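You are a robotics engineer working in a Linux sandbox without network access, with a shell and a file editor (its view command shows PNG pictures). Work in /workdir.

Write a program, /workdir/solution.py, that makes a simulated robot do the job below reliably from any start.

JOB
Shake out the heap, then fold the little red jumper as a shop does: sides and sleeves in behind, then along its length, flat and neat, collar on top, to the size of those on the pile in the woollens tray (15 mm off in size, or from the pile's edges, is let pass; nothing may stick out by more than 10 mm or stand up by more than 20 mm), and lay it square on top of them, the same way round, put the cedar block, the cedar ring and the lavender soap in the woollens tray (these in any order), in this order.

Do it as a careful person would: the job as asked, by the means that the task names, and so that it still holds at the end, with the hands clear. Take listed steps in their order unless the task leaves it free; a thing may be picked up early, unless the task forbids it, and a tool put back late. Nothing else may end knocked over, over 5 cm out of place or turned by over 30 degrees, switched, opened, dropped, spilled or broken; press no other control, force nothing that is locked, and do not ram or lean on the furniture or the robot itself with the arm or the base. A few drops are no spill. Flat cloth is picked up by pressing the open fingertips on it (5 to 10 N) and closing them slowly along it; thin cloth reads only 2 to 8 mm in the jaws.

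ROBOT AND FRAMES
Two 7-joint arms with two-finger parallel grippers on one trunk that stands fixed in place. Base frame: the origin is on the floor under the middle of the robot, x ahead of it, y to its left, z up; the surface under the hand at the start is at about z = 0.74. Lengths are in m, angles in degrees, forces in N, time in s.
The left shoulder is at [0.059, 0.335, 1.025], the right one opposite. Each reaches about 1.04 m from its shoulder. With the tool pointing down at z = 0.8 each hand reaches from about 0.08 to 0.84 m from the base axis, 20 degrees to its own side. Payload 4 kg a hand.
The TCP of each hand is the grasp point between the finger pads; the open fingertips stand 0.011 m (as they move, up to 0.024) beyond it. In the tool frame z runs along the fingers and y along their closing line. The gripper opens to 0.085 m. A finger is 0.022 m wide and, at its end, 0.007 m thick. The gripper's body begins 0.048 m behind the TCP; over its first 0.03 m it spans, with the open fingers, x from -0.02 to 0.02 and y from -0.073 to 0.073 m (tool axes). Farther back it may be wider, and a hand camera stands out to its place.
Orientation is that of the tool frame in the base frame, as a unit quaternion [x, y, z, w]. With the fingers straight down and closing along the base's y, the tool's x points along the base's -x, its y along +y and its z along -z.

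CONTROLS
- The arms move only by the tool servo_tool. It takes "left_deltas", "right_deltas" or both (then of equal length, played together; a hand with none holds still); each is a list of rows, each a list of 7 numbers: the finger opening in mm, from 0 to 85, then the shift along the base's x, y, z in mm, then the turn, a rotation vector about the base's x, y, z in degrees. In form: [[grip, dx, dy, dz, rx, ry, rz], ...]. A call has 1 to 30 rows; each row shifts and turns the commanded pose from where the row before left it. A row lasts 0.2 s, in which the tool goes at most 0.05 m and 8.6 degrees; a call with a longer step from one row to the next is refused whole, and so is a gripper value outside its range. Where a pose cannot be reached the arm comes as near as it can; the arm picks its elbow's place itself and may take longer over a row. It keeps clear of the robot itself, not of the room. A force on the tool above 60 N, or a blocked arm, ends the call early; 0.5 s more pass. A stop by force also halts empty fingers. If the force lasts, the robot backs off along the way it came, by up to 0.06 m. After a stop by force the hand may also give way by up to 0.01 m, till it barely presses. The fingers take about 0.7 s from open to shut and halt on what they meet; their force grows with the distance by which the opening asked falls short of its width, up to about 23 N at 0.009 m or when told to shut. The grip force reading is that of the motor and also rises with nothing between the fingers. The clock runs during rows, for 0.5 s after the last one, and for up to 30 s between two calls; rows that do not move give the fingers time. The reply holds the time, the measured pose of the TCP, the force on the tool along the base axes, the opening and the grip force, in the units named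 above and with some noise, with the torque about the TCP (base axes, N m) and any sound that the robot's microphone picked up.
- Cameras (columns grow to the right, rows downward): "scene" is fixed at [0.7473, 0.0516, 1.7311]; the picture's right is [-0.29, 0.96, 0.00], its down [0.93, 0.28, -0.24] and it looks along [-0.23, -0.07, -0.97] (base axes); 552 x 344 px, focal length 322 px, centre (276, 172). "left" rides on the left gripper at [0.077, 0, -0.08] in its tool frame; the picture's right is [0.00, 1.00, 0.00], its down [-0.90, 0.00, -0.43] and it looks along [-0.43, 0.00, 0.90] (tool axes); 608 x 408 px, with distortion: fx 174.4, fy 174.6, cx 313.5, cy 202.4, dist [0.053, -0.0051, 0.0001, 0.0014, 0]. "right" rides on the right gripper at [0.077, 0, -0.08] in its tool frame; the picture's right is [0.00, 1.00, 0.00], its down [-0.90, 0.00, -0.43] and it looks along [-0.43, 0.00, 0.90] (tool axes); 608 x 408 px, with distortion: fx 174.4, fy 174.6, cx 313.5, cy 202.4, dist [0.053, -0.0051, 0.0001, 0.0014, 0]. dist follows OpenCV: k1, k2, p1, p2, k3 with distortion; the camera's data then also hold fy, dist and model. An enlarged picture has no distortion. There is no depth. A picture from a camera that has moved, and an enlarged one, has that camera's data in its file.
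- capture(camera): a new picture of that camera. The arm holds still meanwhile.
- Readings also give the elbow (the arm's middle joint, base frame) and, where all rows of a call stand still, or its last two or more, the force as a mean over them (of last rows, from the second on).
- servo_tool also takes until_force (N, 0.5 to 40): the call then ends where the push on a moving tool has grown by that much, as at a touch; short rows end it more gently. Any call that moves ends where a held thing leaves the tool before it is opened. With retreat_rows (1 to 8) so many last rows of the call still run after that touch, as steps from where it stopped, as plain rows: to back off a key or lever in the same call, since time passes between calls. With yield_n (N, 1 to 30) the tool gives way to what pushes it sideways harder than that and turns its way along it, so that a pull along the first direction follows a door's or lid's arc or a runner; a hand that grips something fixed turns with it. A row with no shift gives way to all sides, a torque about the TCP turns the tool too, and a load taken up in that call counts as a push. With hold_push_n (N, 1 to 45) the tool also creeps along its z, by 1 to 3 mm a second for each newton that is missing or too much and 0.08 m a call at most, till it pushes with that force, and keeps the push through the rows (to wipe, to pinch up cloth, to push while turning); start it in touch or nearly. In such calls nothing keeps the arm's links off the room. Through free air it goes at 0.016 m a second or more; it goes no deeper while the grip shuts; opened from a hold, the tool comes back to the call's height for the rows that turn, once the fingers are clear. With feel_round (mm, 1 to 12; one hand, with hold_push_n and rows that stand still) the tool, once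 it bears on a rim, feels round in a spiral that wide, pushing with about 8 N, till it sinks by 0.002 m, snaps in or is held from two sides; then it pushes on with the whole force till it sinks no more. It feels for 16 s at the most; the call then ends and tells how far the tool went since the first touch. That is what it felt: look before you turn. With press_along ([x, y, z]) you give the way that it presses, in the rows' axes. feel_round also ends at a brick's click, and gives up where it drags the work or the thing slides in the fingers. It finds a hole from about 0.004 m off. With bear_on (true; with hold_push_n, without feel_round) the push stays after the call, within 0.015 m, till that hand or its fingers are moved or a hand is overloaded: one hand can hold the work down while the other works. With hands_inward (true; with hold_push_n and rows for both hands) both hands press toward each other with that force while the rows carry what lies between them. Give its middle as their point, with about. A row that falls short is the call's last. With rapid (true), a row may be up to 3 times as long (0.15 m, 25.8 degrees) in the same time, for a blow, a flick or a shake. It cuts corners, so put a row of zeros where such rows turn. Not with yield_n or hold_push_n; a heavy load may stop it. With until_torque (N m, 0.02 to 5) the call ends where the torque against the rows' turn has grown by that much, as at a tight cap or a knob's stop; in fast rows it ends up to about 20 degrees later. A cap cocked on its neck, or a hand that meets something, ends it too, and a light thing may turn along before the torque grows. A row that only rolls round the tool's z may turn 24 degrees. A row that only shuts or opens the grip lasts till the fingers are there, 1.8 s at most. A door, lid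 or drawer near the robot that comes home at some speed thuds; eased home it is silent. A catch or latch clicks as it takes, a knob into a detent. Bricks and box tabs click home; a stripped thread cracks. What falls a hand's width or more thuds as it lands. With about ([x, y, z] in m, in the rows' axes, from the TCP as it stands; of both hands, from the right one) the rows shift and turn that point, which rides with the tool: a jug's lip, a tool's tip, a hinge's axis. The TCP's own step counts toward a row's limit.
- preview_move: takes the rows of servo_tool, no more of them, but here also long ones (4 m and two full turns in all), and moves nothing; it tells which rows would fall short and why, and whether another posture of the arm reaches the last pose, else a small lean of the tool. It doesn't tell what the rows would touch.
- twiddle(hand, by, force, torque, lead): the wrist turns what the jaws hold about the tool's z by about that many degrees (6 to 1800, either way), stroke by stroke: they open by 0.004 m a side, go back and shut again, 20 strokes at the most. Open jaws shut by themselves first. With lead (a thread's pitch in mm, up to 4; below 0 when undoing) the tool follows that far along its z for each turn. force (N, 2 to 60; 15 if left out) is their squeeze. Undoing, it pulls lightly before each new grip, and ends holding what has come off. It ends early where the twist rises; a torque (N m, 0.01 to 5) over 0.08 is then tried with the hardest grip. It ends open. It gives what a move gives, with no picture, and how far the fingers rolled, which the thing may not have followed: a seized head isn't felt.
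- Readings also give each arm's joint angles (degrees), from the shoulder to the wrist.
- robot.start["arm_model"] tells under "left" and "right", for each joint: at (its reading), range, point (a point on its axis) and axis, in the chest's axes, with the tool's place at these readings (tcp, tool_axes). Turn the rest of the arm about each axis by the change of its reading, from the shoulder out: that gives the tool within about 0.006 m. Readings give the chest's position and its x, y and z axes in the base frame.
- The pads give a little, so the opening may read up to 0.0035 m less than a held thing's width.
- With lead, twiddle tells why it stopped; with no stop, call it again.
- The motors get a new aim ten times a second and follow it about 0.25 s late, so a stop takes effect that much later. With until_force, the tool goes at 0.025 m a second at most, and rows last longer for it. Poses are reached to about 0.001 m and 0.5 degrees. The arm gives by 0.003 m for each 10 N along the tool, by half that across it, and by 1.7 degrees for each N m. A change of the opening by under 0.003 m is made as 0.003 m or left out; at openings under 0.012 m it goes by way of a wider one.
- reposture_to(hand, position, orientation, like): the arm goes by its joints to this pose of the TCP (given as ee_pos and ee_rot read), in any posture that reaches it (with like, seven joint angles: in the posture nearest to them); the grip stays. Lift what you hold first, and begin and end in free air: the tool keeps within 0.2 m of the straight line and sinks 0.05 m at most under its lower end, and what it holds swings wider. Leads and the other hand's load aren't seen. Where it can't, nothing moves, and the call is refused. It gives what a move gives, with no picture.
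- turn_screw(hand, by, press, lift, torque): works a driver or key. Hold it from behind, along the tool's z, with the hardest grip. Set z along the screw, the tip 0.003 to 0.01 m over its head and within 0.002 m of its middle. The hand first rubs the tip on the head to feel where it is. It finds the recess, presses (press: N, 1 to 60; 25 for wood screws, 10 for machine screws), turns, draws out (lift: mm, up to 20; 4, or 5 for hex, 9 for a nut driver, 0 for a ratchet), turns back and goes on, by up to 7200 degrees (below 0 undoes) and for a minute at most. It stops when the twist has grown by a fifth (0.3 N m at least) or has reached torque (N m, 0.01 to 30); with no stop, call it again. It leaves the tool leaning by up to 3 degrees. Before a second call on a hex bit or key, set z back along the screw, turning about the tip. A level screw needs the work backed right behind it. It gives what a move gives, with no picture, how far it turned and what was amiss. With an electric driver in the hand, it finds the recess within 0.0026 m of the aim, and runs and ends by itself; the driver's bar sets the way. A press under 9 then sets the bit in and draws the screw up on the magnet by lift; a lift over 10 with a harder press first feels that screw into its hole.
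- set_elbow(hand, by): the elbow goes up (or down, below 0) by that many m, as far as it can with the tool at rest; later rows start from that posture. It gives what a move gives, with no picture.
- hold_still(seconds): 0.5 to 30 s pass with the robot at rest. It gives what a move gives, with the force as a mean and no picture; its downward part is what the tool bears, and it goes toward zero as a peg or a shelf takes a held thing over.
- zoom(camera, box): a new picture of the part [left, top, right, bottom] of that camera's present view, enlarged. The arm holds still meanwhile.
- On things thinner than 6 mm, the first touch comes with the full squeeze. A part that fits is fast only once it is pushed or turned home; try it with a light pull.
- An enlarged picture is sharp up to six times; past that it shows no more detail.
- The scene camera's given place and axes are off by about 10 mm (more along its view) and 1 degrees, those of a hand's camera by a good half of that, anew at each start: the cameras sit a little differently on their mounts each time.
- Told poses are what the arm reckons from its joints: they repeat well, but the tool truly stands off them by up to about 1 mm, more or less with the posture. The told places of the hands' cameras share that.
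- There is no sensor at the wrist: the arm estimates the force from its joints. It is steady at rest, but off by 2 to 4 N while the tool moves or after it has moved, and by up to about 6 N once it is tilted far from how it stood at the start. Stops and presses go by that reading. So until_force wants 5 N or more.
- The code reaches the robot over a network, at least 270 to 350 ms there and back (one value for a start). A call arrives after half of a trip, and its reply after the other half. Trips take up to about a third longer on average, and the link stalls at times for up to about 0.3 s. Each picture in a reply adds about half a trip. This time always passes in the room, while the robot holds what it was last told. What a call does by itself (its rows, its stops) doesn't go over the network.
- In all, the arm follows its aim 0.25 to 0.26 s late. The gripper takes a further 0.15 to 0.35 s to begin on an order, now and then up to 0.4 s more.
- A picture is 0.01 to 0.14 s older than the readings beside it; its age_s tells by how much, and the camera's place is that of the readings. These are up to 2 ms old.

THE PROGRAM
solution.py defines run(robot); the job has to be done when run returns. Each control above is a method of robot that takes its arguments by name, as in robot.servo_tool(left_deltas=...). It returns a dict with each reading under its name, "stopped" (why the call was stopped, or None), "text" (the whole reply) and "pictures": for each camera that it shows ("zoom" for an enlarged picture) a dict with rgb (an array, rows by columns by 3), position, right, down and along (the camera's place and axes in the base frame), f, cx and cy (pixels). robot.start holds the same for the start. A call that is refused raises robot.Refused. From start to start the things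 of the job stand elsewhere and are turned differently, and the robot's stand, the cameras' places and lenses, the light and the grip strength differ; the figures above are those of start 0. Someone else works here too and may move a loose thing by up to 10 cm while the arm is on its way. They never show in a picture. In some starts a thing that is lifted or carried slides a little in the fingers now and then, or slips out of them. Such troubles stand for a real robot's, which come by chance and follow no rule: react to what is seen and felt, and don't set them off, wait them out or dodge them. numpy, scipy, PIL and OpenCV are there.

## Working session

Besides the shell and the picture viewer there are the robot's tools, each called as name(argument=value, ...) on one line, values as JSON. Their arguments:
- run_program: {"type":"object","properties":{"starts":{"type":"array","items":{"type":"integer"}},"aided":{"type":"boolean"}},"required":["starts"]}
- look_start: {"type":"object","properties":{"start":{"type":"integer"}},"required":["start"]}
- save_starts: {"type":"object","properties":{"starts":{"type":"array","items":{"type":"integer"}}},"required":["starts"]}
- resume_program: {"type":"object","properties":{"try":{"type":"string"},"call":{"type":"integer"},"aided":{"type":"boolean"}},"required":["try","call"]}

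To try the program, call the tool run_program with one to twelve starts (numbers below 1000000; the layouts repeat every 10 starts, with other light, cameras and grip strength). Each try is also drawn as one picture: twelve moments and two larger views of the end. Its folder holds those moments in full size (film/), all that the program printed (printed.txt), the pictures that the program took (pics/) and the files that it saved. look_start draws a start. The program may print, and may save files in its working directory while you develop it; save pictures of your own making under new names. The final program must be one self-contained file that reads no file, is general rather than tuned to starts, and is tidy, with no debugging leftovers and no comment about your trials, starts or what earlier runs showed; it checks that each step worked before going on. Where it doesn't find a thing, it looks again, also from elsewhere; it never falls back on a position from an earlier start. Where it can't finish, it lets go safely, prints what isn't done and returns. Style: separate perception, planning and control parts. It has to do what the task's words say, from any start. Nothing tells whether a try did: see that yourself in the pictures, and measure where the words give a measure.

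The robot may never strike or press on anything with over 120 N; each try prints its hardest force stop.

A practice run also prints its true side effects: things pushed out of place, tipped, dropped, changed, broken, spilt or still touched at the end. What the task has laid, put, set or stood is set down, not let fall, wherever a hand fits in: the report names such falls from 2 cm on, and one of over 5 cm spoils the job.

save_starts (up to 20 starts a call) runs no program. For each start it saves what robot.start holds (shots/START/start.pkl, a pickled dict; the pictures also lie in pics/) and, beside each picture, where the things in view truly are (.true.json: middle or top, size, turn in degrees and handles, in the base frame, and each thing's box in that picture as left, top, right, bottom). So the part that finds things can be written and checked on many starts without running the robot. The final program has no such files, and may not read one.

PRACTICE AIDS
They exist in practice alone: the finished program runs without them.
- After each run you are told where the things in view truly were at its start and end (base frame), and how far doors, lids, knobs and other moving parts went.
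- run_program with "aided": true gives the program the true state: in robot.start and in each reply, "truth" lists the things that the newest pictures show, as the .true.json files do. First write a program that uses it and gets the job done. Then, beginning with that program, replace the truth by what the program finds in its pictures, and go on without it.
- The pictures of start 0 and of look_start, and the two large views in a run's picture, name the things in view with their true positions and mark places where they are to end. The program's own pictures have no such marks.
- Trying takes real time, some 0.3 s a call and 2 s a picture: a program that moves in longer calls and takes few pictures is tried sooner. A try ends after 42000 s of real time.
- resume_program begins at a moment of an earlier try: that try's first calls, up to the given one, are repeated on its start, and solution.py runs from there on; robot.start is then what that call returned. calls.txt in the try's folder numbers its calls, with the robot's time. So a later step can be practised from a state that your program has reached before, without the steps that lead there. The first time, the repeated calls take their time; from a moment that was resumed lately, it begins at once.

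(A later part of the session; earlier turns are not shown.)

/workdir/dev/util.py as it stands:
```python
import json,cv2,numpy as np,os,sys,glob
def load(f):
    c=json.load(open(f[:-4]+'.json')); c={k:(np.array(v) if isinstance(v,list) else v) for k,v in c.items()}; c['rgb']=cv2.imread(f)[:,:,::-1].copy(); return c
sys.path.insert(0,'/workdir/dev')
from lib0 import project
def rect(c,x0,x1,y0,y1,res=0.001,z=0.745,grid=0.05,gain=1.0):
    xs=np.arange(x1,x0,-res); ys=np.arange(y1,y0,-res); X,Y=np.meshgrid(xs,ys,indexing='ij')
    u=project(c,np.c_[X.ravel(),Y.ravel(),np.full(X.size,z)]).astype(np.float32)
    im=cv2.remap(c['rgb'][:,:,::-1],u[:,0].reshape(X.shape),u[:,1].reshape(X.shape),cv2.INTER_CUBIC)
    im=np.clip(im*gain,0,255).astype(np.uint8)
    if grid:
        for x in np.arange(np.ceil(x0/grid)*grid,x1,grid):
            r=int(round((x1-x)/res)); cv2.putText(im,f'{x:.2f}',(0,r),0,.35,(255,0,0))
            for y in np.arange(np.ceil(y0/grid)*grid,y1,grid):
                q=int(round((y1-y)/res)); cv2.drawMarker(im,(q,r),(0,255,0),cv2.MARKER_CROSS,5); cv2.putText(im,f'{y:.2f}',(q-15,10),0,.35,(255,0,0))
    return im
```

```bash
cd /workdir/dev; cat src/30_tool.py src/35_paths.py
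```

```text
# ---------------------------------------------------------------- planning

UPPER_ARM, FOREARM = 0.421, 0.314
WRIST = 0.3095       # from the wrist's centre to the TCP
ARM_SPAN = 0.705     # the wrist stays this near its shoulder
WRIST_BEND = 94      # and is bent no more than this
FAST, BRISK, EASY, SLOW = 0.12, 0.075, 0.045, 0.02   # metres a row


@dataclass
class Aim:
    """Where a hand is to be; what is None stays as it is."""
    pos: np.ndarray = None
    rot: Rotation = None
    grip: float = None


@dataclass
class Step:
    """A straight stretch of the path of one hand or both."""
    aims: dict
    speed: float = EASY
    rows: int = 1


def leant(rot, lean, toward):
    """The orientation with its fingers swung toward an azimuth."""
    x, y = heading(toward)
    return Rotation.from_rotvec(np.radians(lean) * np.array([y, -x, 0])) * rot


def tool(camera, lean=0.0, toward=None):
    """Fingers down with the camera on the side of an azimuth, then leant toward that or another azimuth."""
    upright = Rotation.from_euler("z", camera, degrees=True) * Rotation.from_euler("x", 180, degrees=True)
    return leant(upright, lean, camera if toward is None else toward)


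def camera_side(rot):
    return azimuth(rot.apply([0, 1, 0])) + 90


def outward(hand, xy):
    return azimuth(xy[:2] - SHOULDER[hand][:2])


def yaw(hand, aim):
    """The camera's azimuth, counted so that the last joint doesn't pass half a turn."""
    out = outward(hand, aim.pos)
    return out + wrap(camera_side(aim.rot) - out)


def reaches(hand, xy, rot):
    return norm(tips_at(xy, 0.03, rot) - WRIST * rot.apply(UP) - SHOULDER[hand]) < ARM_SPAN


def within_reach(hand, pos, rot):
    """The orientation, leant away from the shoulder just as far as the arm's span and its wrist need."""
    out, fingers = pos - SHOULDER[hand], rot.apply(UP)
    angles = np.linspace(0, np.arccos(np.clip(fingers @ unit(out), -1, 1)), 200)
    ahead = norm(out) * np.cos(angles) - WRIST
    span = np.hypot(ahead, norm(out) * np.sin(angles))
    slant = np.arccos(np.clip((FOREARM ** 2 + span ** 2 - UPPER_ARM ** 2) / (2 * FOREARM * span), -1, 1))
    easy = (span < ARM_SPAN) & (np.arccos(ahead / span) - slant < np.radians(WRIST_BEND))
    excess = angles[-1] - angles[easy].max(initial=0)
    return Rotation.from_rotvec(unit(np.cross(fingers, out)) * excess) * rot


def tip_reach(opening):
    """How far the fingertips stand beyond the TCP."""
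    return float(np.interp(opening, [0, 20, 40, 60, 85], [0.0237, 0.0237, 0.0221, 0.0186, 0.0105]))


def tips_at(xy, height, rot, opening=0):
    """The TCP's place that brings the fingertips over xy with their lowest corner at that height."""
    corner = np.abs(rot.as_matrix()[2, :2]) @ [0.011, 0.007 + opening / 2000]
    return above(xy, height + corner) - tip_reach(opening) * rot.apply(UP)


def single(hand, xy, height, rot, grip=None):
    """One hand with its fingertips at a place."""
    for _ in range(4):
        rot = within_reach(hand, tips_at(xy, height, rot), rot)
    return {hand: Aim(tips_at(xy, height, rot), rot, grip)}


@dataclass
class Hold:
    """Cloth between both hands: how far apart they are, and how far each is turned from facing the other."""
    span: float
    twist: np.ndarray

    def at(self, middle, height, line=90.0, lean=12.0, pitch=0.0, twisted=1.0):
        """The left hand toward the azimuth `line`; the fingers lean together and, by `pitch`, to the line's right."""
        aims = {}
        for hand, twist in zip(HANDS, self.twist):
            inward = line + 90 + 90 * SIDE[hand]
            rot = leant(tool(inward + twisted * twist, lean, inward), pitch, line - 90)
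            aims.update(single(hand, np.asarray(middle) - self.span / 2 * heading(inward), height, rot))
        return aims


def pause(hands, rows, grip=None):
    return Step({hand: Aim(grip=grip) for hand in hands}, rows=rows)


def raised(aims, by, grip=None):
    return {hand: Aim(aim.pos + by * UP, aim.rot, grip) for hand, aim in aims.items()}


def let_go(aims, opening=28):
    """Opens the hands where they stand and lifts them off."""
    return [pause(aims, 1, opening), pause(aims, 3), Step(raised(aims, 0.045), 0.025), Step(raised(aims, 0.13), EASY)]


def arc(start, end, rise, first=0.0, last=0.01, count=6):
    """Half an ellipse over the table, as (part of the way, place, height)."""
    return [(part, start + (end - start) * (1 - np.cos(np.pi * part)) / 2,
             first + (last - first) * part + rise * np.sin(np.pi * part)) for part in np.arange(1, count + 1) / count]


REST = Aim(np.array([0.40, 0.30, 1.05]), tool(-30, 10))


def lookout(xy):
    """A hand's pose for a picture of the table round a point."""
    return Aim(np.array([max(xy[0] - 0.05, 0.42), xy[1], 1.13]), tool(0, 12))


@dataclass
class Pinch:
    """A pinch of cloth: its middle on the table, the tool's orientation and the opening it starts from."""
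    xy: np.ndarray
    rot: Rotation
    opening: float
    inward: float             # the azimuth in which a second try moves
    floor: float = -0.003     # the height that the fingertips are sent to


def pinch_tool(hand, xy, camera, lean=0.0):
    """Jaws level and the camera toward an azimuth, swung and leant from there as far as the reach needs."""
    out = outward(hand, xy)
    facing = abs(wrap(out - camera)) <= 90
    for swing in (0, 10, 20, 30, 45, 60):
        toward = camera + np.clip(wrap(out - camera, 180), -swing, swing)
        for tilt in np.arange(lean, 33 + swing / 4, 2) if facing else np.arange(lean, -23, -2):
            if reaches(hand, xy, tool(toward, tilt)):
                return tool(toward, tilt)
    raise Setback(f"the {hand} hand can't reach the cloth")


def pinch_steps(pinches, nudge):
    """Down onto the cloth with open fingers, then slowly shut, the fingertips keeping their height."""
    def stage(part, lift=0.0, lagging=0.0):
        return {hand: Aim(tips_at(p.xy + (part == 0) * nudge * heading(camera_side(p.rot)), p.floor + lift, p.rot,
                                  min(part + lagging, 1) * p.opening), p.rot, part * p.opening)
                for hand, p in pinches.items()}

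    count = 4 if max(p.opening for p in pinches.values()) > 50 else 3
    closing = [Step(stage(1 - row / count, lagging=1 / count)) for row in range(1, count + 1)]
    return [Step(stage(1, 0.04), EASY), Step(stage(1), SLOW), Step(stage(1)), *closing, Step(stage(0), rows=2)]


LANE = 0.46                          # the jumper is drawn out along this line across the table
HEM_AT = np.array([0.672, -0.40])    # where its hem is laid for the folding
CUFF_AT = np.array([0.363, 0.158])   # where a cuff is pinched when its sleeve lies spread


def end_pinch(hand, end, camera, lean=0.0):
    """A pinch across the end of a strand of cloth, the camera as near an azimuth as that allows."""
    out = outward(hand, end.xy)
    camera = out + np.clip(wrap(camera - out) + np.clip(wrap(end.angle - camera, 180), -40, 40), -155, 155)
    return Pinch(end.xy, pinch_tool(hand, end.xy, camera, lean), 70, end.angle + 180)


def edge_pinch(xy, out, opening=32):
    """A pinch of the right hand across an edge that faces the azimuth `out`."""
    xy = xy + (0.007 - opening / 2000) * heading(out)
    return Pinch(xy, pinch_tool("right", xy, wrap(out + 90, 180)), opening, out + 180)


def corner_pinches(corners, out, line, opening, lean, roll=0.0, floor=-0.003):
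    """Both hands across an edge that faces `out`, at two places on it; the left one toward `line`."""
    pinches = {}
    for hand, xy in zip(HANDS, sorted(corners, key=lambda xy: -xy @ heading(line))):
        xy = xy + (0.008 - opening / 2000) * heading(out)
        camera = line + 90 + 90 * SIDE[hand]
        rot = pinch_tool(hand, xy, camera + wrap(out + 90 - camera, 180), lean)
        rolled = rot * Rotation.from_euler("x", np.sign(rot.apply([0, 1, 0])[:2] @ heading(out)) * roll, degrees=True)
        pinches[hand] = Pinch(xy, rolled if reaches(hand, xy, rolled) else rot, opening, out + 180, floor)
    return pinches


def shake(at, height, times):
    """Up and down; `at` gives the hands' aims for a height."""
    top = at(height)
    return [Step(top, 0.1), *[pause(top, 1), Step(at(height - 0.1), FAST), pause(top, 1), Step(top, FAST)] * times]


def draw_path(start, height, shakes):
    """The right hand lets the jumper hang, shakes it and lays it down along the lane."""
    def hanging(h):
        return single("right", [LANE, -0.19 - height], h, tool(-90, 45))

    laid = single("right", [LANE, -0.2], 0.025, tool(-70, 15))
    return [Step(raised({"right": start}, 0.1), 0.06), *shake(hanging, height, shakes), pause(laid, 2),
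            Step(laid, BRISK), *let_go(laid, 70)]


def cuff_path(hold, start):
    """Both hands spread the sleeves, shake the body down and lay it with the hem toward the robot."""
    def spread(x, height):
        return hold.at([x, -0.155 - hold.span / 2], height, lean=12 - 25 * height, pitch=50 * height)

    laid = spread(0.55, 0.03)
    return [Step(raised(start, 0.08), 0.06), *shake(lambda h: spread(0.40, h), 0.41, 2), pause(HANDS, 1),
            Step(spread(0.27, 0.28), 0.06), Step(laid, 0.05), *let_go(laid, 50)]


def swing(hold, start, end, lines, heights):
    """Both hands carry the hanging jumper, turning it as they go."""
    count = 1 + int(abs(lines[1] - lines[0]) / 30)
    return [Step(hold.at(start + (end - start) * t, np.interp(t, [0, 1], heights), np.interp(t, [0, 1], lines),
                         twisted=0), 0.08) for t in np.arange(1, count + 1) / count]


def hem_path(hold, frame, line, low=0.40):
    """Both hands lift the hem, shake the body and draw it out flat, the collar toward the robot."""
    start, high, near = frame.world([0, 0.07]), np.array([0.40, HEM_AT[1]]), np.array([0.225, HEM_AT[1]])
    laid = hold.at(HEM_AT, 0.012)
    return [Step(hold.at(start, 0.13, line), 0.06), *swing(hold, start, high, (line, 90), (0.13, 0.53)),
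            *shake(lambda h: hold.at(high, h, pitch=15, twisted=0), 0.53, 2),
            Step(hold.at(near, 0.47, twisted=0), 0.05), pause(HANDS, 1), Step(hold.at(near, low, twisted=0), 0.04),
            Step(laid, 0.055), *let_go(laid)]


def turn_path(hold, frame, line):
    """Both hands lift the hem and lay it down crosswise, from where they can take it the other way round."""
    start, high = frame.world([0, 0.12]), np.array([0.42, -0.43])
    laid = hold.at([0.42, -0.22], 0.012, -10, twisted=0)
    return [Step(hold.at(start, 0.2, line), 0.06), Step(hold.at(high, 0.44, line, twisted=0), 0.08),
            *swing(hold, high, high, (line, -10), (0.44, 0.40)), pause(HANDS, 1),
            Step(hold.at(high - [0, 0.02], 0.24, -10, twisted=0), 0.06), Step(laid, 0.05), *let_go(laid)]


def flip_path(pinch, target, last=0.012):
    """The right hand turns a pinched edge over."""
    steps = [Step(single("right", xy, height, pinch.rot), 0.04)
             for _, xy, height in arc(pinch.xy, target, 0.4 * norm(target - pinch.xy) + 0.008, last=last, count=4)]
    return steps + let_go(steps[-1].aims, 24)


def spread_path(frame, side, start, cameras, last, rise):
    """The right hand swings a cuff round its armpit till the sleeve lies spread."""
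    armpit = ARMPIT * [side, 1]
    first, goal = frame.local(start) - armpit, CUFF_AT * [side, 1] - armpit
    angles = azimuth(first), azimuth(first) + wrap(azimuth(goal) - azimuth(first))
    steps = []
    for part in np.arange(1, 7) / 6:
        height = max(last * min(1, 3 * part), rise * np.sin(np.pi * part))
        radius = np.sqrt(max(np.interp(part, [0, 1], [norm(first), norm(goal)]) ** 2 - height ** 2, 0))
        xy = frame.world(armpit + radius * heading(np.interp(part, [0, 1], angles)))
        rot = tool(cameras[0] + part * wrap(cameras[1] - cameras[0]))
        steps.append(Step(single("right", xy, height, rot), 0.055))
    return steps


def sleeve_path(frame, side, start, height, across, rise, back):
    """The right hand carries a spread sleeve's cuff across the back, which folds the side in, and lays it hemward."""
    cameras = frame.angle + 115 * side, frame.angle + 158 * side
    far = frame.world(across * [-side, 1])
    there = [Step(single("right", xy, h, tool(cameras[0])), 0.06)
             for _, xy, h in arc(start, far, rise - (height + 0.04) / 2, height, 0.04, 8)]
    home = [Step(single("right", xy, h, tool(np.interp(part, [0, 1], cameras))), 0.04)
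            for part, xy, h in arc(far, frame.world(back * [side, 1]), 0.055, 0.04, 0.02, 4)]
    return there, home + let_go(home[-1].aims, 44)


def fold_path(hold, start, end, line):
    """Both hands turn one half of the jumper over onto the other."""
    steps = [Step(hold.at(xy, height, line, 26, twisted=np.cos(np.pi * part)), 0.04)
             for part, xy, height in arc(start, end, 0.42 * norm(end - start), last=0.022)]
    return steps + let_go(steps[-1].aims)


def pile_path(hold, start, line, pile, length, inset, twisted):
    """Both hands lift the folded jumper by its collar end and lay it out on the pile."""
    def at(v, height):
        return hold.at(pile.world([0, v]), PILE_TOP + height, pile.angle + 90, 26, twisted=twisted)

    near, far = -length / 2, length / 2 - inset
    lift = [Step(hold.at(xy, height, line, 26), 0.04) for xy, height in start]
    laid = at(far, 0.014)
    return [*lift, Step(at(near - 0.01, length + 0.03), EASY), pause(HANDS, 2)], \
           [Step(at(near - 0.005, length - 0.03), 0.03), Step(at(near + 0.1, 0.09), 0.03), Step(laid, 0.025),
            *let_go(laid, 40)]
```

```bash
cd /workdir/dev; cat src/50_control.py src/60_job.py
```

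```text
# ----------------------------------------------------------------- control

class Arms:
    """Plays steps as servo rows, keeps the commanded poses and takes pictures."""

    POSTURE = {"left": [-5, 35, -50, 88, 15, 65, 10], "right": [-95, 25, -115, 100, 28, 72, -20]}
    LIFT = 0.0
    NUDGE = 0.0

    def __init__(self, robot):
        self.robot = robot
        self.reply = robot.start
        self.settled = set()
        self.mount = {hand: np.zeros(6) for hand in HANDS}
        self.aim = {hand: Aim(*self.measured(hand), min(85.0, round(self.width(hand)))) for hand in HANDS}

    def measured(self, hand):
        return np.array(self.reply[hand + "_ee_pos"]), Rotation.from_quat(self.reply[hand + "_ee_rot"])

    def width(self, hand):
        return 1000 * self.reply[hand + "_width"]

    def holds(self, hand):
        return self.aim[hand].grip == 0 and self.width(hand) > 0.7

    def tips(self, hand):
        aim = self.aim[hand]
        return aim.pos + tip_reach(aim.grip) * aim.rot.apply(UP)

    def look(self, camera):
        return View(self.robot.capture(camera=camera)["pictures"][camera], self.mount[camera])

    def look_closer(self, camera, view, points):
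        """An enlarged picture of the points; `view` is that camera's present view."""
        reply = self.robot.zoom(camera=camera, box=view.box(points))
        return View(reply["pictures"]["zoom"], self.mount[camera])

    def reposture(self, hand, aim):
        """Takes a free hand to a pose in its working posture, from which servo moves let it drift."""
        pos, rot = self.measured(hand)
        if hand in self.settled and norm(pos - aim.pos) < 0.005 and (rot * aim.rot.inv()).magnitude() < 0.02:
            return
        try:
            self.reply = self.robot.reposture_to(hand=hand, position=aim.pos.tolist(),
                                                 orientation=aim.rot.as_quat().tolist(), like=self.POSTURE[hand])
            self.aim[hand] = Aim(*self.measured(hand), self.aim[hand].grip)
        except self.robot.Refused:
            self.go(Step({hand: aim}, BRISK))
        self.settled.add(hand)

    def move(self, *steps, touching=False, longest=13, **options):
        """Plays the steps in calls of `longest` rows at most. Returns None if all went through, else why they ended."""
        hands = [hand for hand in HANDS if any(hand in step.aims for step in steps)]
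        track = [{hand: self.aim[hand] for hand in hands}]
        for step in steps:
            track += self._divide(track[-1], step)
        calls = np.array_split(np.arange(1, len(track)), -(-(len(track) - 1) // longest))
        for rows in calls:
            ended = self._play([track[row] for row in rows], touching or rows is not calls[-1], options)
            if ended:
                return ended
        return None

    def go(self, *steps, **options):
        """Plays steps that have to go through."""
        ended = self.move(*steps, **options)
        if ended:
            raise Setback(f"a move ended early: {ended}")

    def pinch(self, pinches, *before):
        """Pinches cloth with one hand or both; returns the hands that came up empty."""
        steps = pinch_steps(pinches, self.NUDGE)
        self.go(*before, Step(raised(steps[0].aims, 0.05, max(p.opening for p in pinches.values())), 0.1), steps[0])
        lift = [pause(pinches, 1), Step(raised(steps[-1].aims, self.LIFT), rows=2)] if self.LIFT else []
        if self.move(*steps[1:], *lift, touching=True):
            self.move(pause(pinches, 1, 0), pause(pinches, 1), touching=True)
        return [hand for hand in pinches if not self.holds(hand)]

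    @staticmethod
    def _stride(a, b):
        return b.pos - a.pos, (b.rot * a.rot.inv()).as_rotvec(degrees=True)

    def _divide(self, start, step):
        """The poses of a step, row by row."""
        turn_limit = 8.4 if step.speed <= EASY else 22.0
        count = step.rows
        while True:
            poses = [{} for _ in range(count)]
            worst = 0.0
            for hand, first in start.items():
                given = {k: v for k, v in vars(step.aims.get(hand, Aim())).items() if v is not None}
                goal = replace(first, **given)
                goal.rot = within_reach(hand, goal.pos, goal.rot)
                shift, turn = self._stride(first, goal)
                if abs(yaw(hand, goal) - yaw(hand, first)) > 180 and norm(turn) > 90:
                    turn *= 1 - 360 / norm(turn)
                last = first
                for row, pose in enumerate(poses, 1):
                    part = row / count
                    pos = first.pos + part * shift
                    rot = within_reach(hand, pos, Rotation.from_rotvec(part * turn, degrees=True) * first.rot)
                    pose[hand] = Aim(pos, rot, first.grip + part * (goal.grip - first.grip))
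                    moved, turned = self._stride(last, pose[hand])
                    worst = max(worst, norm(moved) / step.speed, norm(turned) / turn_limit)
                    last = pose[hand]
            if worst <= 1 or count >= 120:
                return poses
            count = min(120, max(count + 1, int(np.ceil(count * worst))))

    def _play(self, poses, touching, options):
        rows = {}
        for hand in poses[0]:
            aims = [self.aim[hand]] + [pose[hand] for pose in poses]
            strides = [self._stride(a, b) for a, b in zip(aims, aims[1:])]
            rows[hand + "_deltas"] = [[float(np.clip(aim.grip, 0, 85)), *(1000 * shift).tolist(), *turn.tolist()]
                                      for aim, (shift, turn) in zip(aims[1:], strides)]
            if any(norm(shift) > 0.0499 or norm(turn) > 8.55 for shift, turn in strides):
                options = dict(options, rapid=True)
        try:
            self.reply = self.robot.servo_tool(**rows, **options)
            ended = self.reply["stopped"]
        except self.robot.Refused as refusal:
            self.reply, ended = self.robot.hold_still(seconds=0.5), str(refusal)
        self.settled -= set(poses[0])
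        for hand, aim in poses[-1].items():
            miss, twist = map(norm, self._stride(aim, Aim(*self.measured(hand))))
            if miss > 0.014 or twist > 5:
                ended = ended or "fell short"
        for hand, aim in poses[-1].items():
            pos, rot = self.measured(hand)
            if ended:
                self.aim[hand] = Aim(pos, rot, aim.grip)
            else:
                self.aim[hand] = aim if touching or norm(aim.pos - pos) < 0.0025 else replace(aim, pos=pos)
        return ended


# --------------------------------------------------------------------- job

class Job:
    """The steps of the job, each checked by a look or by the fingers."""

    WORK = np.array([0.48, -0.40])
    HALF_WIDTH = 0.088

    def __init__(self, robot):
        self.arms = Arms(robot)
        self.tray = self.pile = None

    # --- getting ready

    def get_ready(self):
        """Brings the arms into their working posture and finds how their cameras sit."""
        arms = self.arms
        views = [(hand, View(arms.reply["pictures"][hand])) for hand in HANDS]
        for hand in ("right", "left"):
            arms.reposture(hand, Aim(np.array([0.44, 0.33 * SIDE[hand], 1.08]), tool(0)))
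        for hand in HANDS:
            side = SIDE[hand]
            for pos, rot in (([0.58, 0.08 * side, 1.12], tool(0, 10)), ([0.62, 0.10 * side, 1.0], tool(-90 * side, 15)),
                             ([0.62, 0.05 * side, 0.93], tool(0, 15)), ([0.60, 0.0, 0.98], tool(90 * side, 15, 0))):
                arms.go(Step({hand: Aim(np.array(pos), rot)}, BRISK))
                views.append((hand, arms.look(hand)))
            arms.go(Step({hand: Aim(np.array([0.42, 0.38 * side, 1.1]), tool(0))}, BRISK))
        arms.mount.update(calibrate([(hand, thing) for hand, view in views for thing in find_things(view)]))

    def measure_pile(self):
        arms = self.arms
        for x, y in ((0.37, 0.02), (0.37, -0.03), (0.40, 0.07), (0.33, 0.0)):
            arms.go(Step({"left": Aim(np.array([x, y, 1.12]), tool(0), 85)}, BRISK))
            view = arms.look("left")
            self.tray = find_tray(view)
            self.pile = self.tray and find_pile(view, self.tray)
            if self.pile:
                return
        raise Setback("the pile in the tray wasn't found")

    # --- looking and holding

    def clear(self, hand):
        """Takes a hand out of the other one's way."""
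        self.arms.reposture(hand, REST if hand == "left" else lookout(self.WORK))

    def see_cloth(self, around=WORK, closer=True):
        """The jumper from above."""
        arms = self.arms
        if norm(arms.aim["left"].pos - REST.pos) > 0.01:
            arms.go(Step({"left": REST}, FAST))
        self.clear("left")
        for xy in (around, self.WORK - [0, 0.3]):
            arms.reposture("right", lookout(xy))
            cloth = Cloth(arms.look("right"))
            if cloth.area > 0.008:
                margin = [above(xy + shift, 0) for xy in cloth.outline()[::5] for shift in (-0.025, 0.025)]
                return Cloth(arms.look_closer("right", cloth.view, margin)) if closer else cloth
        raise Setback("the jumper isn't in view")

    def take(self, pinches):
        """Pinches till every hand holds cloth, each time wider, deeper and farther in."""
        before = []
        for _ in range(3):
            empty = self.arms.pinch(pinches, *before)
            if not empty:
                return
            before = let_go({hand: self.arms.aim[hand] for hand in empty}, 40)
            pinches = {hand: replace(p, xy=p.xy + 0.007 * heading(p.inward), floor=p.floor - 0.001,
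                                     opening=min(80, p.opening + 14)) for hand, p in pinches.items() if hand in empty}
        raise Setback("the fingers don't get hold of the cloth")

    def take_both(self, pinches):
        """Pinches with both hands; returns how they hold the cloth, their middle and the azimuth of their line."""
        self.take(pinches)
        left, right = (self.arms.tips(hand)[:2] for hand in HANDS)
        line = azimuth(left - right) % 360
        twist = [wrap(camera_side(self.arms.aim[hand].rot) - line - 90 - 90 * SIDE[hand]) for hand in HANDS]
        return Hold(norm(left - right), np.array(twist)), (left + right) / 2, line

    # --- shaking out

    def grab_heap(self):
        arms = self.arms
        for height in (0.022, 0.008, -0.002):
            xy = self.see_cloth(closer=False).thickest()
            rot = pinch_tool("right", xy, -60)
            arms.go(Step(single("right", xy, 0.16, rot, 85), FAST), Step(single("right", xy, 0.085, rot), EASY))
            arms.move(Step(single("right", xy, height, rot), 0.03))
            arms.move(pause(["right"], 1, 0))
            if arms.holds("right"):
                return
            arms.go(*let_go({"right": arms.aim["right"]}, 85))
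        raise Setback("the fingers don't get hold of the heap")

    def draw_out(self, height, shakes):
        """Hangs the jumper from where it is held, and then from its far end, till it lies from cuff to cuff."""
        arms = self.arms
        for _ in range(5):
            arms.move(*draw_path(arms.aim["right"], height, shakes), longest=9)
            cloth = self.see_cloth([LANE, -0.5])
            near, far = (strand_end(cloth.points, heading(90 * side)) for side in (1, -1))
            print('strand', near, far, norm(near.xy - far.xy))
            if norm(near.xy - far.xy) > 0.61:
                return near, far
            self.take({"right": end_pinch("right", far, -90)})
            height, shakes = 0.76, 1
        raise Setback("the cuffs weren't found")

    def find_the_hem(self):
        """Spreads the jumper by its cuffs till its hem shows; returns the hem's frame and width."""
        arms = self.arms
        self.grab_heap()
        height, shakes = 0.55, 2
        for _ in range(3):
            near, far = self.draw_out(height, shakes)
            hold = self.take_both({"left": end_pinch("left", near, -90, 15), "right": end_pinch("right", far, 90)})[0]
            arms.go(*cuff_path(Hold(np.clip(hold.span + 0.02, 0.64, 0.73), 0 * hold.twist), dict(arms.aim)), longest=11)
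            cloth = self.see_cloth([LANE, -0.5])
            hem = find_hem(cloth, 0)
            print('hem', hem)
            if hem:
                return hem
            self.take({"right": end_pinch("right", strand_end(cloth.points, heading(-90)), -90)})
            height, shakes = 0.76, 2
        raise Setback("the hem doesn't show")

    def move_by_hem(self, path, hem, line, collarward):
        """Takes the hem by its corners and lays the jumper anew; returns the new look of it and its hem."""
        frame, width = hem
        corners = frame.world(np.outer([1, -1], [width / 2 - 0.016, 0]))
        hold, _, line = self.take_both(corner_pinches(corners, frame.angle + 180, line, 40, 10))
        self.arms.go(*path(replace(hold, span=HEM_WIDTH - 0.032), frame, line))
        cloth = self.see_cloth()
        hem = find_hem(cloth, collarward)
        print('hem', hem)
        if not hem:
            raise Setback("the hem doesn't show")
        return cloth, hem

    def lay_face_down(self, hem, tries=3):
        """Lays the jumper flat on its front, the collar toward the robot; returns its look and its frame."""
        line = 90
        for left in range(tries + 1, -1, -1):
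            cloth, hem = self.move_by_hem(self.hem_path, hem, line, 180)
            frame, flaw = fit_body(cloth, hem[0])
            front = seam_scores(cloth.view, frame)
            sleeves = [find_cuff(cloth, frame, side)[1] for side in (1, -1)]
            print('body', frame, flaw, front, sleeves)
            line, tries = 90, tries - 1
            if front[0] > 0.013 and left:
                hem, line, tries = self.move_by_hem(turn_path, hem, 90, -100)[1], 170, tries + 1
            elif tries <= 0 or flaw < 0.026 and min(sleeves) > 0.14:
                return cloth, frame
        raise Setback("the jumper doesn't come to lie flat")

    hem_path = staticmethod(hem_path)

    # --- the small things

    def see_things(self, hand, around, height=1.08):
        arms = self.arms
        self.clear(OTHER[hand])
        rot = tool(outward(hand, around), 15)
        arms.go(Step(single(hand, around - 0.04 * heading(outward(hand, around)), height - TABLE, rot, 85), BRISK))
        return find_things(arms.look(hand))

    def pick(self, hand, thing):
        """Picks a small thing up; returns the grasp and the others in view, or None if that didn't work."""
        arms = self.arms
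        for _ in range(3):
            things = self.see_things(hand, thing.xy, 0.93)
            found = [t for t in things if t.name == thing.name]
            if not found:
                return None
            if norm(found[0].xy - thing.xy) < 0.04:
                break
            thing = found[0]
        grasp = plan_grasp(hand, found[0], [t for t in things if t.name != thing.name])
        if not grasp:
            return None
        arms.go(Step(grasp.at(0.08, grasp.width + 20), BRISK), Step(grasp.at(0.03)))
        if not arms.move(Step(grasp.at(0), 0.01), until_force=9):
            arms.move(pause([hand], 1, grasp.width - 12))
            if self.grips(grasp) and not arms.move(Step(grasp.at(CARRY_HEIGHT), 0.015)) and self.grips(grasp):
                return grasp
        arms.go(pause([hand], 1, grasp.width + 20), Step(grasp.at(0.11)))
        return None

    def grips(self, grasp):
        return abs(self.arms.width(grasp.hand) - grasp.width) < 6

    def set_down(self, place, floor, *by_way_of):
        """Carries the held thing low to its place and sets it down; tells whether it stayed in the hand."""
        arms = self.arms
        back = replace(place, xy=place.xy - 0.015 * heading(place.camera))
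        way = [replace(place, xy=xy) for xy in by_way_of] + [back]
        held = not arms.move(*[Step(p.at(CARRY_HEIGHT), 0.04) for p in way], Step(place.at(0.028), SLOW))
        if held and self.grips(place):
            arms.move(Step(place.at(floor - 0.001), 0.006), until_force=6)
            held = self.grips(place)
            arms.go(pause([place.hand], 1, place.width + 14), Step(place.at(0.03), SLOW), Step(back.at(0.06), 0.03))
        arms.go(Step(raised({place.hand: arms.aim[place.hand]}, 0.1)))
        return held

    def park(self, thing, things):
        """The right hand moves a thing to where it is out of the way and the left one can reach it."""
        grasp = self.pick("right", thing)
        if grasp:
            self.set_down(plan_parking(grasp, thing, [t for t in things if t is not thing], self.tray), 0.0)

    def make_room(self):
        for _ in range(4):
            things = self.see_things("right", np.array([0.66, -0.08]))
            in_the_way = [thing for thing in things if thing.xy[1] < -0.17]
            if not in_the_way:
                return
            self.park(in_the_way[0], things)

    def put_things(self):
        """Puts the small things in the tray; returns the names of those that it couldn't."""
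        names = list(THING_SIZE)
        left = list(names)
        for attempt in range(12):
            things = self.see_things("left", np.array([[0.66, 0.0], [0.6, -0.15], [0.68, 0.15]][attempt % 3]))
            things = [t for t in things if np.abs(self.tray.frame.local(t.xy) / self.tray.size).max() > 0.5]
            print('things', [(t.name, t.xy, t.angle) for t in things])
            for thing in things[attempt % max(len(things), 1):][:1]:
                if not plan_grasp("left", thing, []):
                    self.park(thing, things)
                    continue
                grasp = self.pick("left", thing)
                if not grasp:
                    continue
                berth, entry = plan_berth(grasp, self.tray, self.pile, names.index(thing.name))
                if self.set_down(berth, TRAY_FLOOR, entry):
                    left = [name for name in left if name != thing.name]
            if not left:
                break
        return left
```

```bash
cd /workdir/dev; cat e6.py mock.py dry.py devwrap.py build.sh
```

```text
def variant(robot):
    return VAR.get(round(robot.start['pictures']['scene']['f'],1),0)%12
class Exp(Job):
    def flip(s,F,side,v,e,line,opening=32,last=0.012):
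        p=edge_pinch(F.world([side*e,v]),F.angle+90*side,opening)
        print('flip',side,v,e,line)
        s.take({'right':p})
        s.arms.go(*flip_path(p,F.world([side*(2*line-e+0.012),v]),last))
    def hem_flip(s,cloth,F,side,line):
        e=cloth.side(F,side,[0.035])[0]
        if e>line+0.008: s.flip(F,side,0.035,min(e,0.14),line)
    def spread(s,cloth,F,side,hinge,last):
        end,d=find_cuff(cloth,F,side); print('cuff',side,end,d,hinge)
        p=end_pinch('right',end,0 if hinge or side>0 else 170)
        s.take({'right':p})
        return spread_path(F,side,p.xy,(camera_side(p.rot),100 if side>0 and not hinge else F.angle+115*side),last,0.15 if hinge else 0.05)
    def carry(s,F,side,start,h,before=()):
        there,home=sleeve_path(F,side,start,h,np.array([s.across,s.v_far]),s.rise,np.array([0.0,0.085]))
        s.arms.go(*before,*there)
        s.peek(F)
        s.arms.go(*home)
    def peek(s,F):
        s.robot.zoom(camera='scene',box=s.scene.box([above(F.world(p),0) for p in((.25,-.03),(-.25,-.03),(.25,.4),(-.25,.4))]))
    def tidy(s,F,rounds):
        W=s.HALF_WIDTH
        for i in range(rounds+1):
            cloth=s.see_cloth(); F=fit_strip(cloth,F,W,0.31)
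            vs=np.arange(0.015,0.33,0.01); E=np.array([cloth.side(F,side,vs) for side in (1,-1)])
            print('strip',F); print(np.round(1000*E).astype(int))
            j,n=np.unravel_index(np.argmax(ndimage.uniform_filter1d(E,3,axis=1)),E.shape)
            if E[j,n]<W+0.011 or i==rounds: return cloth,F
            s.flip(F,1-2*j,np.clip(vs[n],0.025,0.31),E[j,n],W-0.004,40,0.018)
    def fold(s,cloth,F,k):
        W=s.HALF_WIDTH; hinge=k%2==1; hem_first=(k//2)%2==0
        s.across=(0.15,0.17,0.19)[k%3]; s.v_far=(0.16,0.13)[(k//3)%2]; s.rise=(0.225,0.25)[(k//6)%2]
        print('fold variant',hinge,hem_first,s.across,s.v_far,s.rise)
        st=s.spread(cloth,F,1,hinge,0.02); s.arms.go(*st,*let_go(st[-1].aims,60))
        cloth=s.see_cloth()
        if hem_first:
            s.hem_flip(cloth,F,-1,W); cloth=s.see_cloth()
        st=s.spread(cloth,F,-1,hinge,0.085); s.arms.go(*st); s.robot.zoom(camera='scene',box=s.scene.box([above(F.world(p),0) for p in((.42,-.03),(-.42,-.03),(.42,.4),(-.42,.4))]))
        print('   spread truth',s.robot.truth['little red jumper']['lies_open'])
        s.carry(F,-1,s.arms.tips('right')[:2],0.085); cloth=s.see_cloth()
        s.hem_flip(cloth,F,1 if hem_first else -1,W); cloth=s.see_cloth()
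        end,d=find_cuff(cloth,F,1); print('cuff',end,d)
        p=end_pinch('right',end,-65); s.take({'right':p})
        s.carry(F,1,p.xy,0.0)
        if not hem_first:
            cloth=s.see_cloth(); s.hem_flip(cloth,F,1,W)
        return s.tidy(F,3)
    def finish(s,cloth,F,k):
        a=s.arms; W=s.HALF_WIDTH; V1=k%4==3; us=np.array([-1,1])*(W-0.021)
        lo,hi=cloth.ends(F,0.18,us); top=cloth.ends(F,0.18,[-.02,0,.02])[1].mean(); print('ends',lo,hi,top)
        if V1:
            hold,mid,line=s.take_both(corner_pinches(F.world(np.c_[us,hi]),F.angle,90,44,24))
            a.go(*fold_path(hold,mid,F.world([0,0.018]),line))
        else:
            hold,mid,line=s.take_both(corner_pinches(F.world(np.c_[us,lo]),F.angle+180,90,40,24))
            a.go(*fold_path(hold,mid,F.world([0,min(top-0.017,hi.mean()-0.008)]),line))
        cloth=s.see_cloth(); v0=0.09 if V1 else 0.27
        vs=v0+np.arange(-0.07,0.071,0.02); E=np.array([cloth.side(F,side,vs) for side in (1,-1)]); print(np.round(1000*E).astype(int))
        c=np.median(E[0]-E[1])/2; us=us+c
        lo,hi=cloth.ends(F,v0,us); L=np.ptp(np.median(cloth.ends(F,v0,np.linspace(-.06,.06,9)+c),axis=1)); print('packet',lo,hi,L)
        roll=(0,10)[(k//4)%2]
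        hold,mid,line=s.take_both(corner_pinches(F.world(np.c_[us,lo if V1 else hi]),F.angle+180*V1,90,(56,66,48)[k%3],24,roll,-0.002))
        way=heading(F.angle+(0 if V1 else 180))
        up,down=pile_path(hold,[(mid+0.03*way,0.07),(mid+0.09*way,0.15),(mid+0.13*way,0.26)],line,s.pile.frame,0.18,0.016,1 if V1 else -1)
        a.go(*up); G=s.pile.frame
        s.robot.zoom(camera='scene',box=s.scene.box([above(G.world(p),z) for p in((.15,.15),(-.15,-.2),(.15,-.2),(-.15,.15)) for z in (0,.25)]))
        a.go(*down)
        a.go(Step({'right':Aim(np.array([0.44,-0.35,1.05]),tool(0))},FAST))
        s.inspect()
        if k%2==0:
            # pat
            for uv in ((0.05,0.04),(-0.05,0.04),(0,-0.05)):
                xy=G.world(uv); r=tool(G.angle)
                a.go(Step(single('left',xy,0.125,r,60),BRISK)); a.move(Step(single('left',xy,0.075,r),0.025)); a.go(Step(single('left',xy,0.13,r),EASY))
            s.inspect()
    def inspect(s):
        a=s.arms; G=s.pile.frame
        a.go(Step({'left':Aim(np.r_[G.world([0.0,-0.07]),1.1],tool(G.angle),85)},BRISK))
        v=a.look('left'); a.look_closer('left',v,[above(p,0.04) for p in s.tray.corners()])
        print('final',s.robot.truth['little red jumper'],s.robot.truth['folded jumper'])
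        a.go(Step({'left':Aim(np.r_[G.world([0.13,0.0]),0.92],tool(-90,50),85)},BRISK)); v=a.look('left'); a.look_closer('left',v,[above(p,z) for p in s.pile.corners(0.015) for z in (0.02,0.11)])
def run(robot):
    job=Exp(robot); job.robot=robot; a=job.arms; k=variant(robot); print('variant',k)
    job.scene=View(robot.start['pictures']['scene'])
    a.LIFT=(0,0.012,0)[k%3]; a.NUDGE=(0.0016,0,0.0016)[k%3]
    low=(0.40,0.36,0.44)[(k//4)%3]; job.hem_path=lambda h,f,l:hem_path(h,f,l,low); print('low',low,'lift',a.LIFT)
    job.get_ready(); job.measure_pile(); print(job.pile,job.tray,a.mount)
    job.make_room()
    try:
        cloth,F=job.lay_face_down(job.find_the_hem(),2)
        cloth,F=job.fold(cloth,F,k)
        job.finish(cloth,F,k)
    except Setback as e:
        print('SETBACK',_tb.format_exc()); a.move(*let_go(dict(a.aim),60))
    print('left over',job.put_things())
import sys,os,pickle,numpy as np,cv2,importlib.util
sys.path.insert(0,'/workdir/dev')
from kin import Kin
from scipy.spatial.transform import Rotation as Rot
class Mock:
    class Refused(Exception): pass
    def __init__(s,n=0):
        s.start=pickle.load(open(f'/workdir/shots/{n}/start.pkl','rb'))
        s.K={h:Kin(s.start['arm_model'][h]) for h in('left','right')}; s.q={h:s.K[h].at.copy() for h in s.K}; s.g={h:85 for h in s.K}; s.t=0; s.awake=0
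    def pose(s,h): x,R,_,_=s.K[h].fk(s.q[h]); return x,Rot.from_matrix(R)
    def out(s,**k):
        o={'stopped':None,'text':'','time_s':round(s.t,1),'pictures':{}}
        for h in s.K:
            p,r=s.pose(h); o.update({h+'_ee_pos':p.round(4).tolist(),h+'_ee_rot':r.as_quat().tolist(),h+'_width':max(s.g[h]+(10 if 12<s.g[h]<39 else 0),5)/1000,h+'_wrist_force':[0,0,0],h+'_joint angles':np.degrees(s.q[h]).round().tolist()})
        o.update(k); return o
    def reposture_to(s,hand,position,orientation,like=None):
        q=L=np.radians(like)
        for _ in range(8): q,e=s.K[hand].ik(np.array(position),Rot.from_quat(orientation),q+0.3*(L-q))
        s.q[hand]=q; assert e<2e-3,e; s.t+=3; return s.out()
    def hold_still(s,seconds): s.t+=seconds; return s.out()
    def servo_tool(s,rapid=False,**kw):
        held=min(s.g.values())==0
        for h in s.K:
            rows=kw.get(h+'_deltas')
            if not rows: continue
            assert len(rows)<=30; p,r=s.pose(h); n=len(rows)
            for w in rows:
                k=3 if rapid else 1
                assert np.linalg.norm(w[1:4])<=50*k and np.linalg.norm(w[4:])<=8.6*k and 0<=w[0]<=85,w
                p=p+np.array(w[1:4])/1000; r=Rot.from_rotvec(w[4:],degrees=True)*r; s.g[h]=w[0]
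                s.q[h],e=s.K[h].ik(p,r,s.q[h])
                if e>3e-3: print('unreach',h,p.round(3),round(e,3),np.degrees(s.q[h]).round())
        s.t+=0.85+0.2*n
        if held or min(s.g.values())==0: s.awake+=0.85+0.2*n
        return s.out()
    def cam(s,c):
        cam=dict(s.start['pictures'][c])
        if c!='scene':
            p,r=s.pose(c); cam.update(position=p+r.apply([.077,0,-.08]),right=r.apply([0,1,0]),down=r.apply([-.903,0,-.43]),along=r.apply([-.43,0,.903]))
        cam['rgb']=np.full_like(cam['rgb'],150); return cam
    def truth(s): return [{'name':'little red jumper','own_corners':[],'neck':0,'lies_open':1,'top_z':.75}]
    def capture(s,camera): s.t+=.5; return s.out(pictures={camera:s.cam(camera)},truth=s.truth())
    def zoom(s,camera,box): s.t+=.5; return s.out(pictures={'zoom':s.cam('scene')},truth=s.truth())
if __name__=='__main__':
    os.chdir('/tmp'); sp=importlib.util.spec_from_file_location('sol','/workdir/solution.py'); sol=importlib.util.module_from_spec(sp); sys.modules['sol']=sol; sp.loader.exec_module(sol)
    sol.find_tray=lambda v:sol.Box(sol.Frame(np.array([.42,.05]),2),np.array([.27,.29]))
    sol.find_pile=lambda v,t:sol.Box(sol.Frame(np.array([.44,.02]),2),np.array([.171,.176]))
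    TH={'cedar block':([.666,.179],30),'cedar ring':([.747,-.148],0),'lavender soap':([.717,-.227],100)}
    sol.find_things=lambda v,**k:[sol.Thing(n,np.array(xy),a,v.project(sol.above(xy,.0095))[0],v) for n,(xy,a) in TH.items()]
    sol.calibrate=lambda s:{}
    pk,sd=sol.Job.pick,sol.Job.set_down
    def pick(s,h,t): s.cur=t.name; return pk(s,h,t)
    def set_down(s,p,f,*a): TH[s.cur]=(p.xy,65); return sd(s,p,f,*a)
    sol.Job.pick,sol.Job.set_down=pick,set_down
    m=Mock(int(sys.argv[1]) if len(sys.argv)>1 else 0); sol.run(m); print('awake',m.awake,'t',m.t)
    if len(sys.argv)<3: print(open('log.txt').read())
# ---- dry run: synthetic cloth pictures, hands kept above the real heap
import inspect as _ins
_rng=np.random.default_rng(0); _n={}
def _body(r,l):
    """outline with sleeves: 't' trailing, 'n' natural, 'f' folded"""
    def half(m):
        if m=='f': return np.array([[0,0],[.09,0],[.09,.1],[.11,.22],[.09,.28],[.088,.338],[.061,.352],[.047,.369],[0,.356]])
        sl={'t':[[.20,.25],[.19,.42],[.15,.42],[.15,.33]],'n':[[.37,.13],[.39,.17]]}[m]
        return np.vstack([[[0,0]],HALF_BODY[:4],sl,HALF_BODY[4:]])
    return np.vstack([half(r),half(l)[::-1]*[-1,1]])
def _see(s,around=Job.WORK,closer=True):
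    a=s.arms; fr=_ins.stack()[1]; who=fr.function; i=_n[who]=_n.get(who,-1)+1; R=lambda m:_rng.uniform(-m,m)
    if norm(a.aim["left"].pos - REST.pos) > 0.01: a.go(Step({"left": REST}, FAST))
    s.clear('left'); a.reposture('right',lookout(around))
    p,r=a.measured('right'); cam=dict(a.robot.start['pictures']['right']); cam.update(position=p+r.apply([.077,0,-.08]),right=r.apply([0,1,0]),down=r.apply([-.903,0,-.43]),along=r.apply([-.43,0,.903]))
    far=Frame(np.array([.685+R(.005),-.40+R(.005)]),180+R(2))
    if who=='grab_heap': P=np.array([.46,-.32])+0.08*heading(np.arange(0,360,30)).T
    elif who=='draw_out':
        e=(-.66+R(.1),-.9)[min(i,1)]; x=.46+R(.06); P=np.array([[.44,-.18],[.48,-.18],[.52,-.5],[x+.02,e],[x-.02,e],[.4,-.5]])
    elif who=='find_the_hem':
        TH=np.array([[0,0],[.1285,0],[.14,.1],[.25,.18],[.38,.18],[.38,.21],[0,.206]]); P=Frame(np.array([.34+R(.03),-.52+R(.04)]),R(20)).world(np.vstack([TH,TH[::-1]*[-1,1]]))
    elif who=='move_by_hem':
        P=(far if fr.frame.f_locals['collarward']==180 else Frame(np.array([.42,-.208]),-100+R(4))).world(_body('t','t'))
    elif who=='fold': P=far.world(_body('n','t'))
    elif who=='tidy': P=far.world(_body('f','f')*[[1,1],[.85,1]][min(i,1)])
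    elif who=='finish': P=far.world(np.array([[1,0],[1,1],[-1,1],[-1,0]])*[.088,.18]+[0,0 if fr.frame.f_locals['V1'] else .185])
    im=np.full_like(cam['rgb'],150); v=View(cam); P=np.vstack([np.linspace(a_,b,10) for a_,b in zip(P,np.roll(P,-1,0))])
    cv2.fillPoly(im,[np.clip(v.project([above(x,.004) for x in P]),-3000,3000).round().astype(np.int32)],(120,40,20))
    cam['rgb']=im; print('see',who,i); return Cloth(View(cam))
def seam_scores(view,frame):
    _n['seam']=_n.get('seam',0)+1; return [0.03 if _n['seam']==1 else 0,0]
Exp.see_cloth=_see; Exp.peek=lambda s,F:None; Exp.inspect=lambda s:None
Arms.holds=lambda s,h:True
_tips_at=tips_at
def _high(xy,height,rot,opening=0): return _tips_at(xy,max(height,DRY),rot,opening)
DRY=0.115
_fth=Exp.find_the_hem; _pt=Exp.put_things
def _fth2(s):
    global tips_at,_rng; _rng=np.random.default_rng(variant(s.robot)); tips_at=_high; return _fth(s)
def _pt2(s):
    global tips_at; tips_at=_tips_at; r=_pt(s)
    a=s.arms; a.go(Step({'left':Aim(np.r_[s.tray.frame.world([0.06,-0.07]),1.05],tool(0),85)},BRISK)); v=a.look('left'); a.look_closer('left',v,[above(p,0.02) for p in s.tray.corners(0.01)])
    return r
Exp.find_the_hem=_fth2; Exp.put_things=_pt2

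# ---- development wrapper
import time as _time, builtins as _b, traceback as _tb
_LOG=open('log.txt','w')
np.set_printoptions(precision=3, suppress=True, linewidth=200)
def print(*a,**k): _b.print(*a,file=_LOG,flush=True)
class _Proxy:
    def __init__(s,r): s._r=r; s.start=r.start; s.Refused=r.Refused; s.n=0; s.truth={}; s._t(r.start); s.t0=_time.time()
    def _t(s,o):
        T=o.get('truth')
        if T:
            for t in (T['things'] if isinstance(T,dict) else T):
                if t['name'] not in s.truth or 'folded' not in t['name'] or t['centre'][2]>0.77: s.truth[t['name']]=t
    def __getattr__(s,name):
        def f(**kw):
            t=_time.time(); o=getattr(s._r,name)(**kw); s.n+=1; s._t(o)
            if name in('capture','zoom'):
                j=s.truth.get('little red jumper') if o.get('truth') else None
                print(f"[{s.n}] {name} {kw['camera']}", *( ['T',str(j['own_corners']).replace(' ',''),j['neck'],j['lies_open'],j['top_z']] if j and name=='capture' else []))
            elif name=='preview_move': print(f"[{s.n}] preview",o['text'])
            else:
                n=len(kw.get('left_deltas') or kw.get('right_deltas') or [])
                hs=[h for h in HANDS if h+'_deltas' in kw or kw.get('hand')==h] or HANDS
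                print(f"[{s.n}] {name[:5]} n{n}{'r' if kw.get('rapid') else ''} {_time.time()-t:.0f}s t={o['time_s']}",*[f"{h[0].upper()}{np.round(o[h+'_ee_pos'],3).tolist()} w{1000*o[h+'_width']:.1f} F{o[h+'_wrist_force']} q{np.round(o[h+'_joint angles']).astype(int).tolist()}".replace(', ',',') for h in hs])
                extra=[l for l in o['text'].split('\n') if l and not l.startswith(('time_s','left_','right_','chest','right joints allow','left joints allow','truth'))]
                if extra: print('     text:',' | '.join(extra)[:300])
            return o
        return f
_run=run
_play0=Arms._play
def _play1(s,poses,touching,options):
    e=_play0(s,poses,touching,options)
    if e=='fell short': print('     SHORT',{h:(a.pos,round(norm(s._stride(a,Aim(*s.measured(h)))[1]),1)) for h,a in poses[-1].items()})
    return e
Arms._play=_play1
def run(robot):
    p=_Proxy(robot)
    try: _run(p)
    except Exception: print(_tb.format_exc()); _b.print('EXC',_tb.format_exc().strip().split('\n')[-1])
    print('real',round(_time.time()-p.t0))
#!/bin/bash
# usage: build.sh [experiment.py]   (with the development wrapper);  build.sh final
cd /workdir/dev
if [ "$1" = final ]; then cat src/*.py > ../solution.py; else cat src/*.py var.py $1 devwrap.py > ../solution.py; fi
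```

View /workdir/start0/pics/000_scene.png

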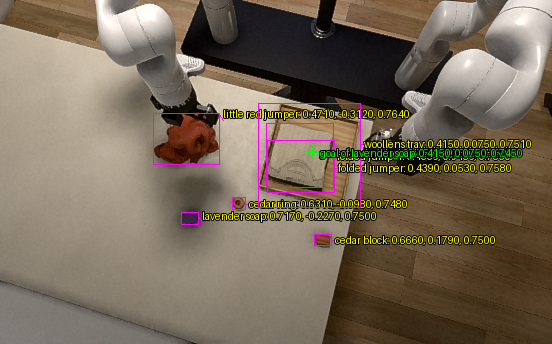

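```bash
cd /workdir/dev; cat seq.py lst.py tops.py; ls ../runs; export OMP_NUM_THREADS=1; cd sim; python cloth.py
```

```text
import sys; sys.path.insert(0,'/workdir/dev')
from lst import *; from tops import *
def seq(run,after=r'hem \(Frame\(origin=array\(\[ 0\.[67]',res=0.002,box=(0.24,0.76,-0.72,-0.1),scene=True):
    fs,ls=pics(run); i0=max(i for i,l in enumerate(ls) if re.match(after,l[1])); out=[]
    for f,l in list(zip(fs,ls))[i0:]:
        if 'zoom right' in l[0] or (scene and 'zoom scene' in l[0]):
            im=top(f,res,box); cv2.putText(im,l[1][:22],(150,im.shape[0]-6),0,0.4,(0,160,0),1); out.append(im)
    return out
if __name__=='__main__':
    ims=[]
    for r in sys.argv[3:]:
        ims+=seq(r)
        while len(ims)%int(sys.argv[2]): ims.append(np.zeros_like(ims[0]))
    sheet(ims,int(sys.argv[2]),sys.argv[1])
import sys,re,glob
def pics(run):
    """list of (file, call no, following log lines) for the pictures of a run, in order"""
    fs=sorted(f for f in glob.glob(f'/workdir/runs/{run}/pics/*.png') if not f.split('/')[-1].startswith('000'))
    L=open(f'/workdir/runs/{run}/log.txt').read().split('\n'); out=[]
    idx=[i for i,l in enumerate(L) if re.match(r'\[\d+\] (capture|zoom)',l)]
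    return fs,[(L[i],L[i+1]) for i in idx]
if __name__=='__main__':
    fs,ls=pics(sys.argv[1]); print(len(fs),len(ls))
    for f in fs: print(f.split('/')[-1],end=' ')
    print()
    for l in ls: print(l[0][:24],'|',l[1][:40])
def tagged(run,tag):
    fs,ls=pics(run); return [f for f,l in zip(fs,ls) if re.match(tag,l[1])]
import sys,glob,os
from util import *
# usage: tops.py OUT cols res  files...
def top(f,res,box=(0.2,0.78,-0.72,-0.1)):
    c=load(f); im=rect(c,*box,res,0.745,0.1,1.0)
    g=im[im[:,:,2]>im[:,:,1]*1.5]
    k=min(2.5,190/max(np.percentile(g[:,2],90),1)) if len(g) else 1
    im=np.clip(im*k,0,255).astype(np.uint8)
    cv2.putText(im,f.split('/')[-3][2:]+' '+os.path.basename(f)[:3],(30,im.shape[0]-6),0,0.45,(255,0,0),1); return im
def sheet(ims,cols,out):
    while len(ims)%cols: ims.append(np.zeros_like(ims[0]))
    cv2.imwrite(out,np.vstack([np.hstack(ims[k:k+cols]) for k in range(0,len(ims),cols)]))
if __name__=='__main__':
    box=eval(os.environ.get('BOX','(0.2,0.78,-0.72,-0.1)'))
    sheet([top(f,float(sys.argv[3]),box) for f in sys.argv[4:]],int(sys.argv[2]),sys.argv[1])
002_start0
003_start0
003_start1
003_start2
003_start3
003_start4
003_start5
003_start6
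003_start7
003_start8
003_start9
004_start0
004_start1
004_start2
004_start3
004_start4
004_start5
004_start6
004_start8
005_start0
005_start1
005_start11
005_start13
005_start14
005_start16
005_start3
005_start4
006_start0
006_start1
006_start10
006_start11
006_start2
006_start3
006_start4
006_start5
006_start6
006_start7
006_start8
006_start9
007_start7
008_start0
009_start0
009_start1
009_start2
009_start3
009_start4
009_start5
009_start6
009_start7
009_start8
009_start9
010_start0
010_start1
010_start10
010_start11
010_start2
010_start3
010_start4
010_start5
010_start6
010_start7
010_start8
010_start9
011_start0
011_start1
011_start10
011_start11
011_start2
011_start3
011_start4
011_start5
011_start6
011_start7
011_start8
011_start9
2171 4270 0.36965465545654297
0.3157813549041748 6728 7.58700116421096e-06 0.7407643968565389 0.7430615751165897
0.0025048255920410156
```

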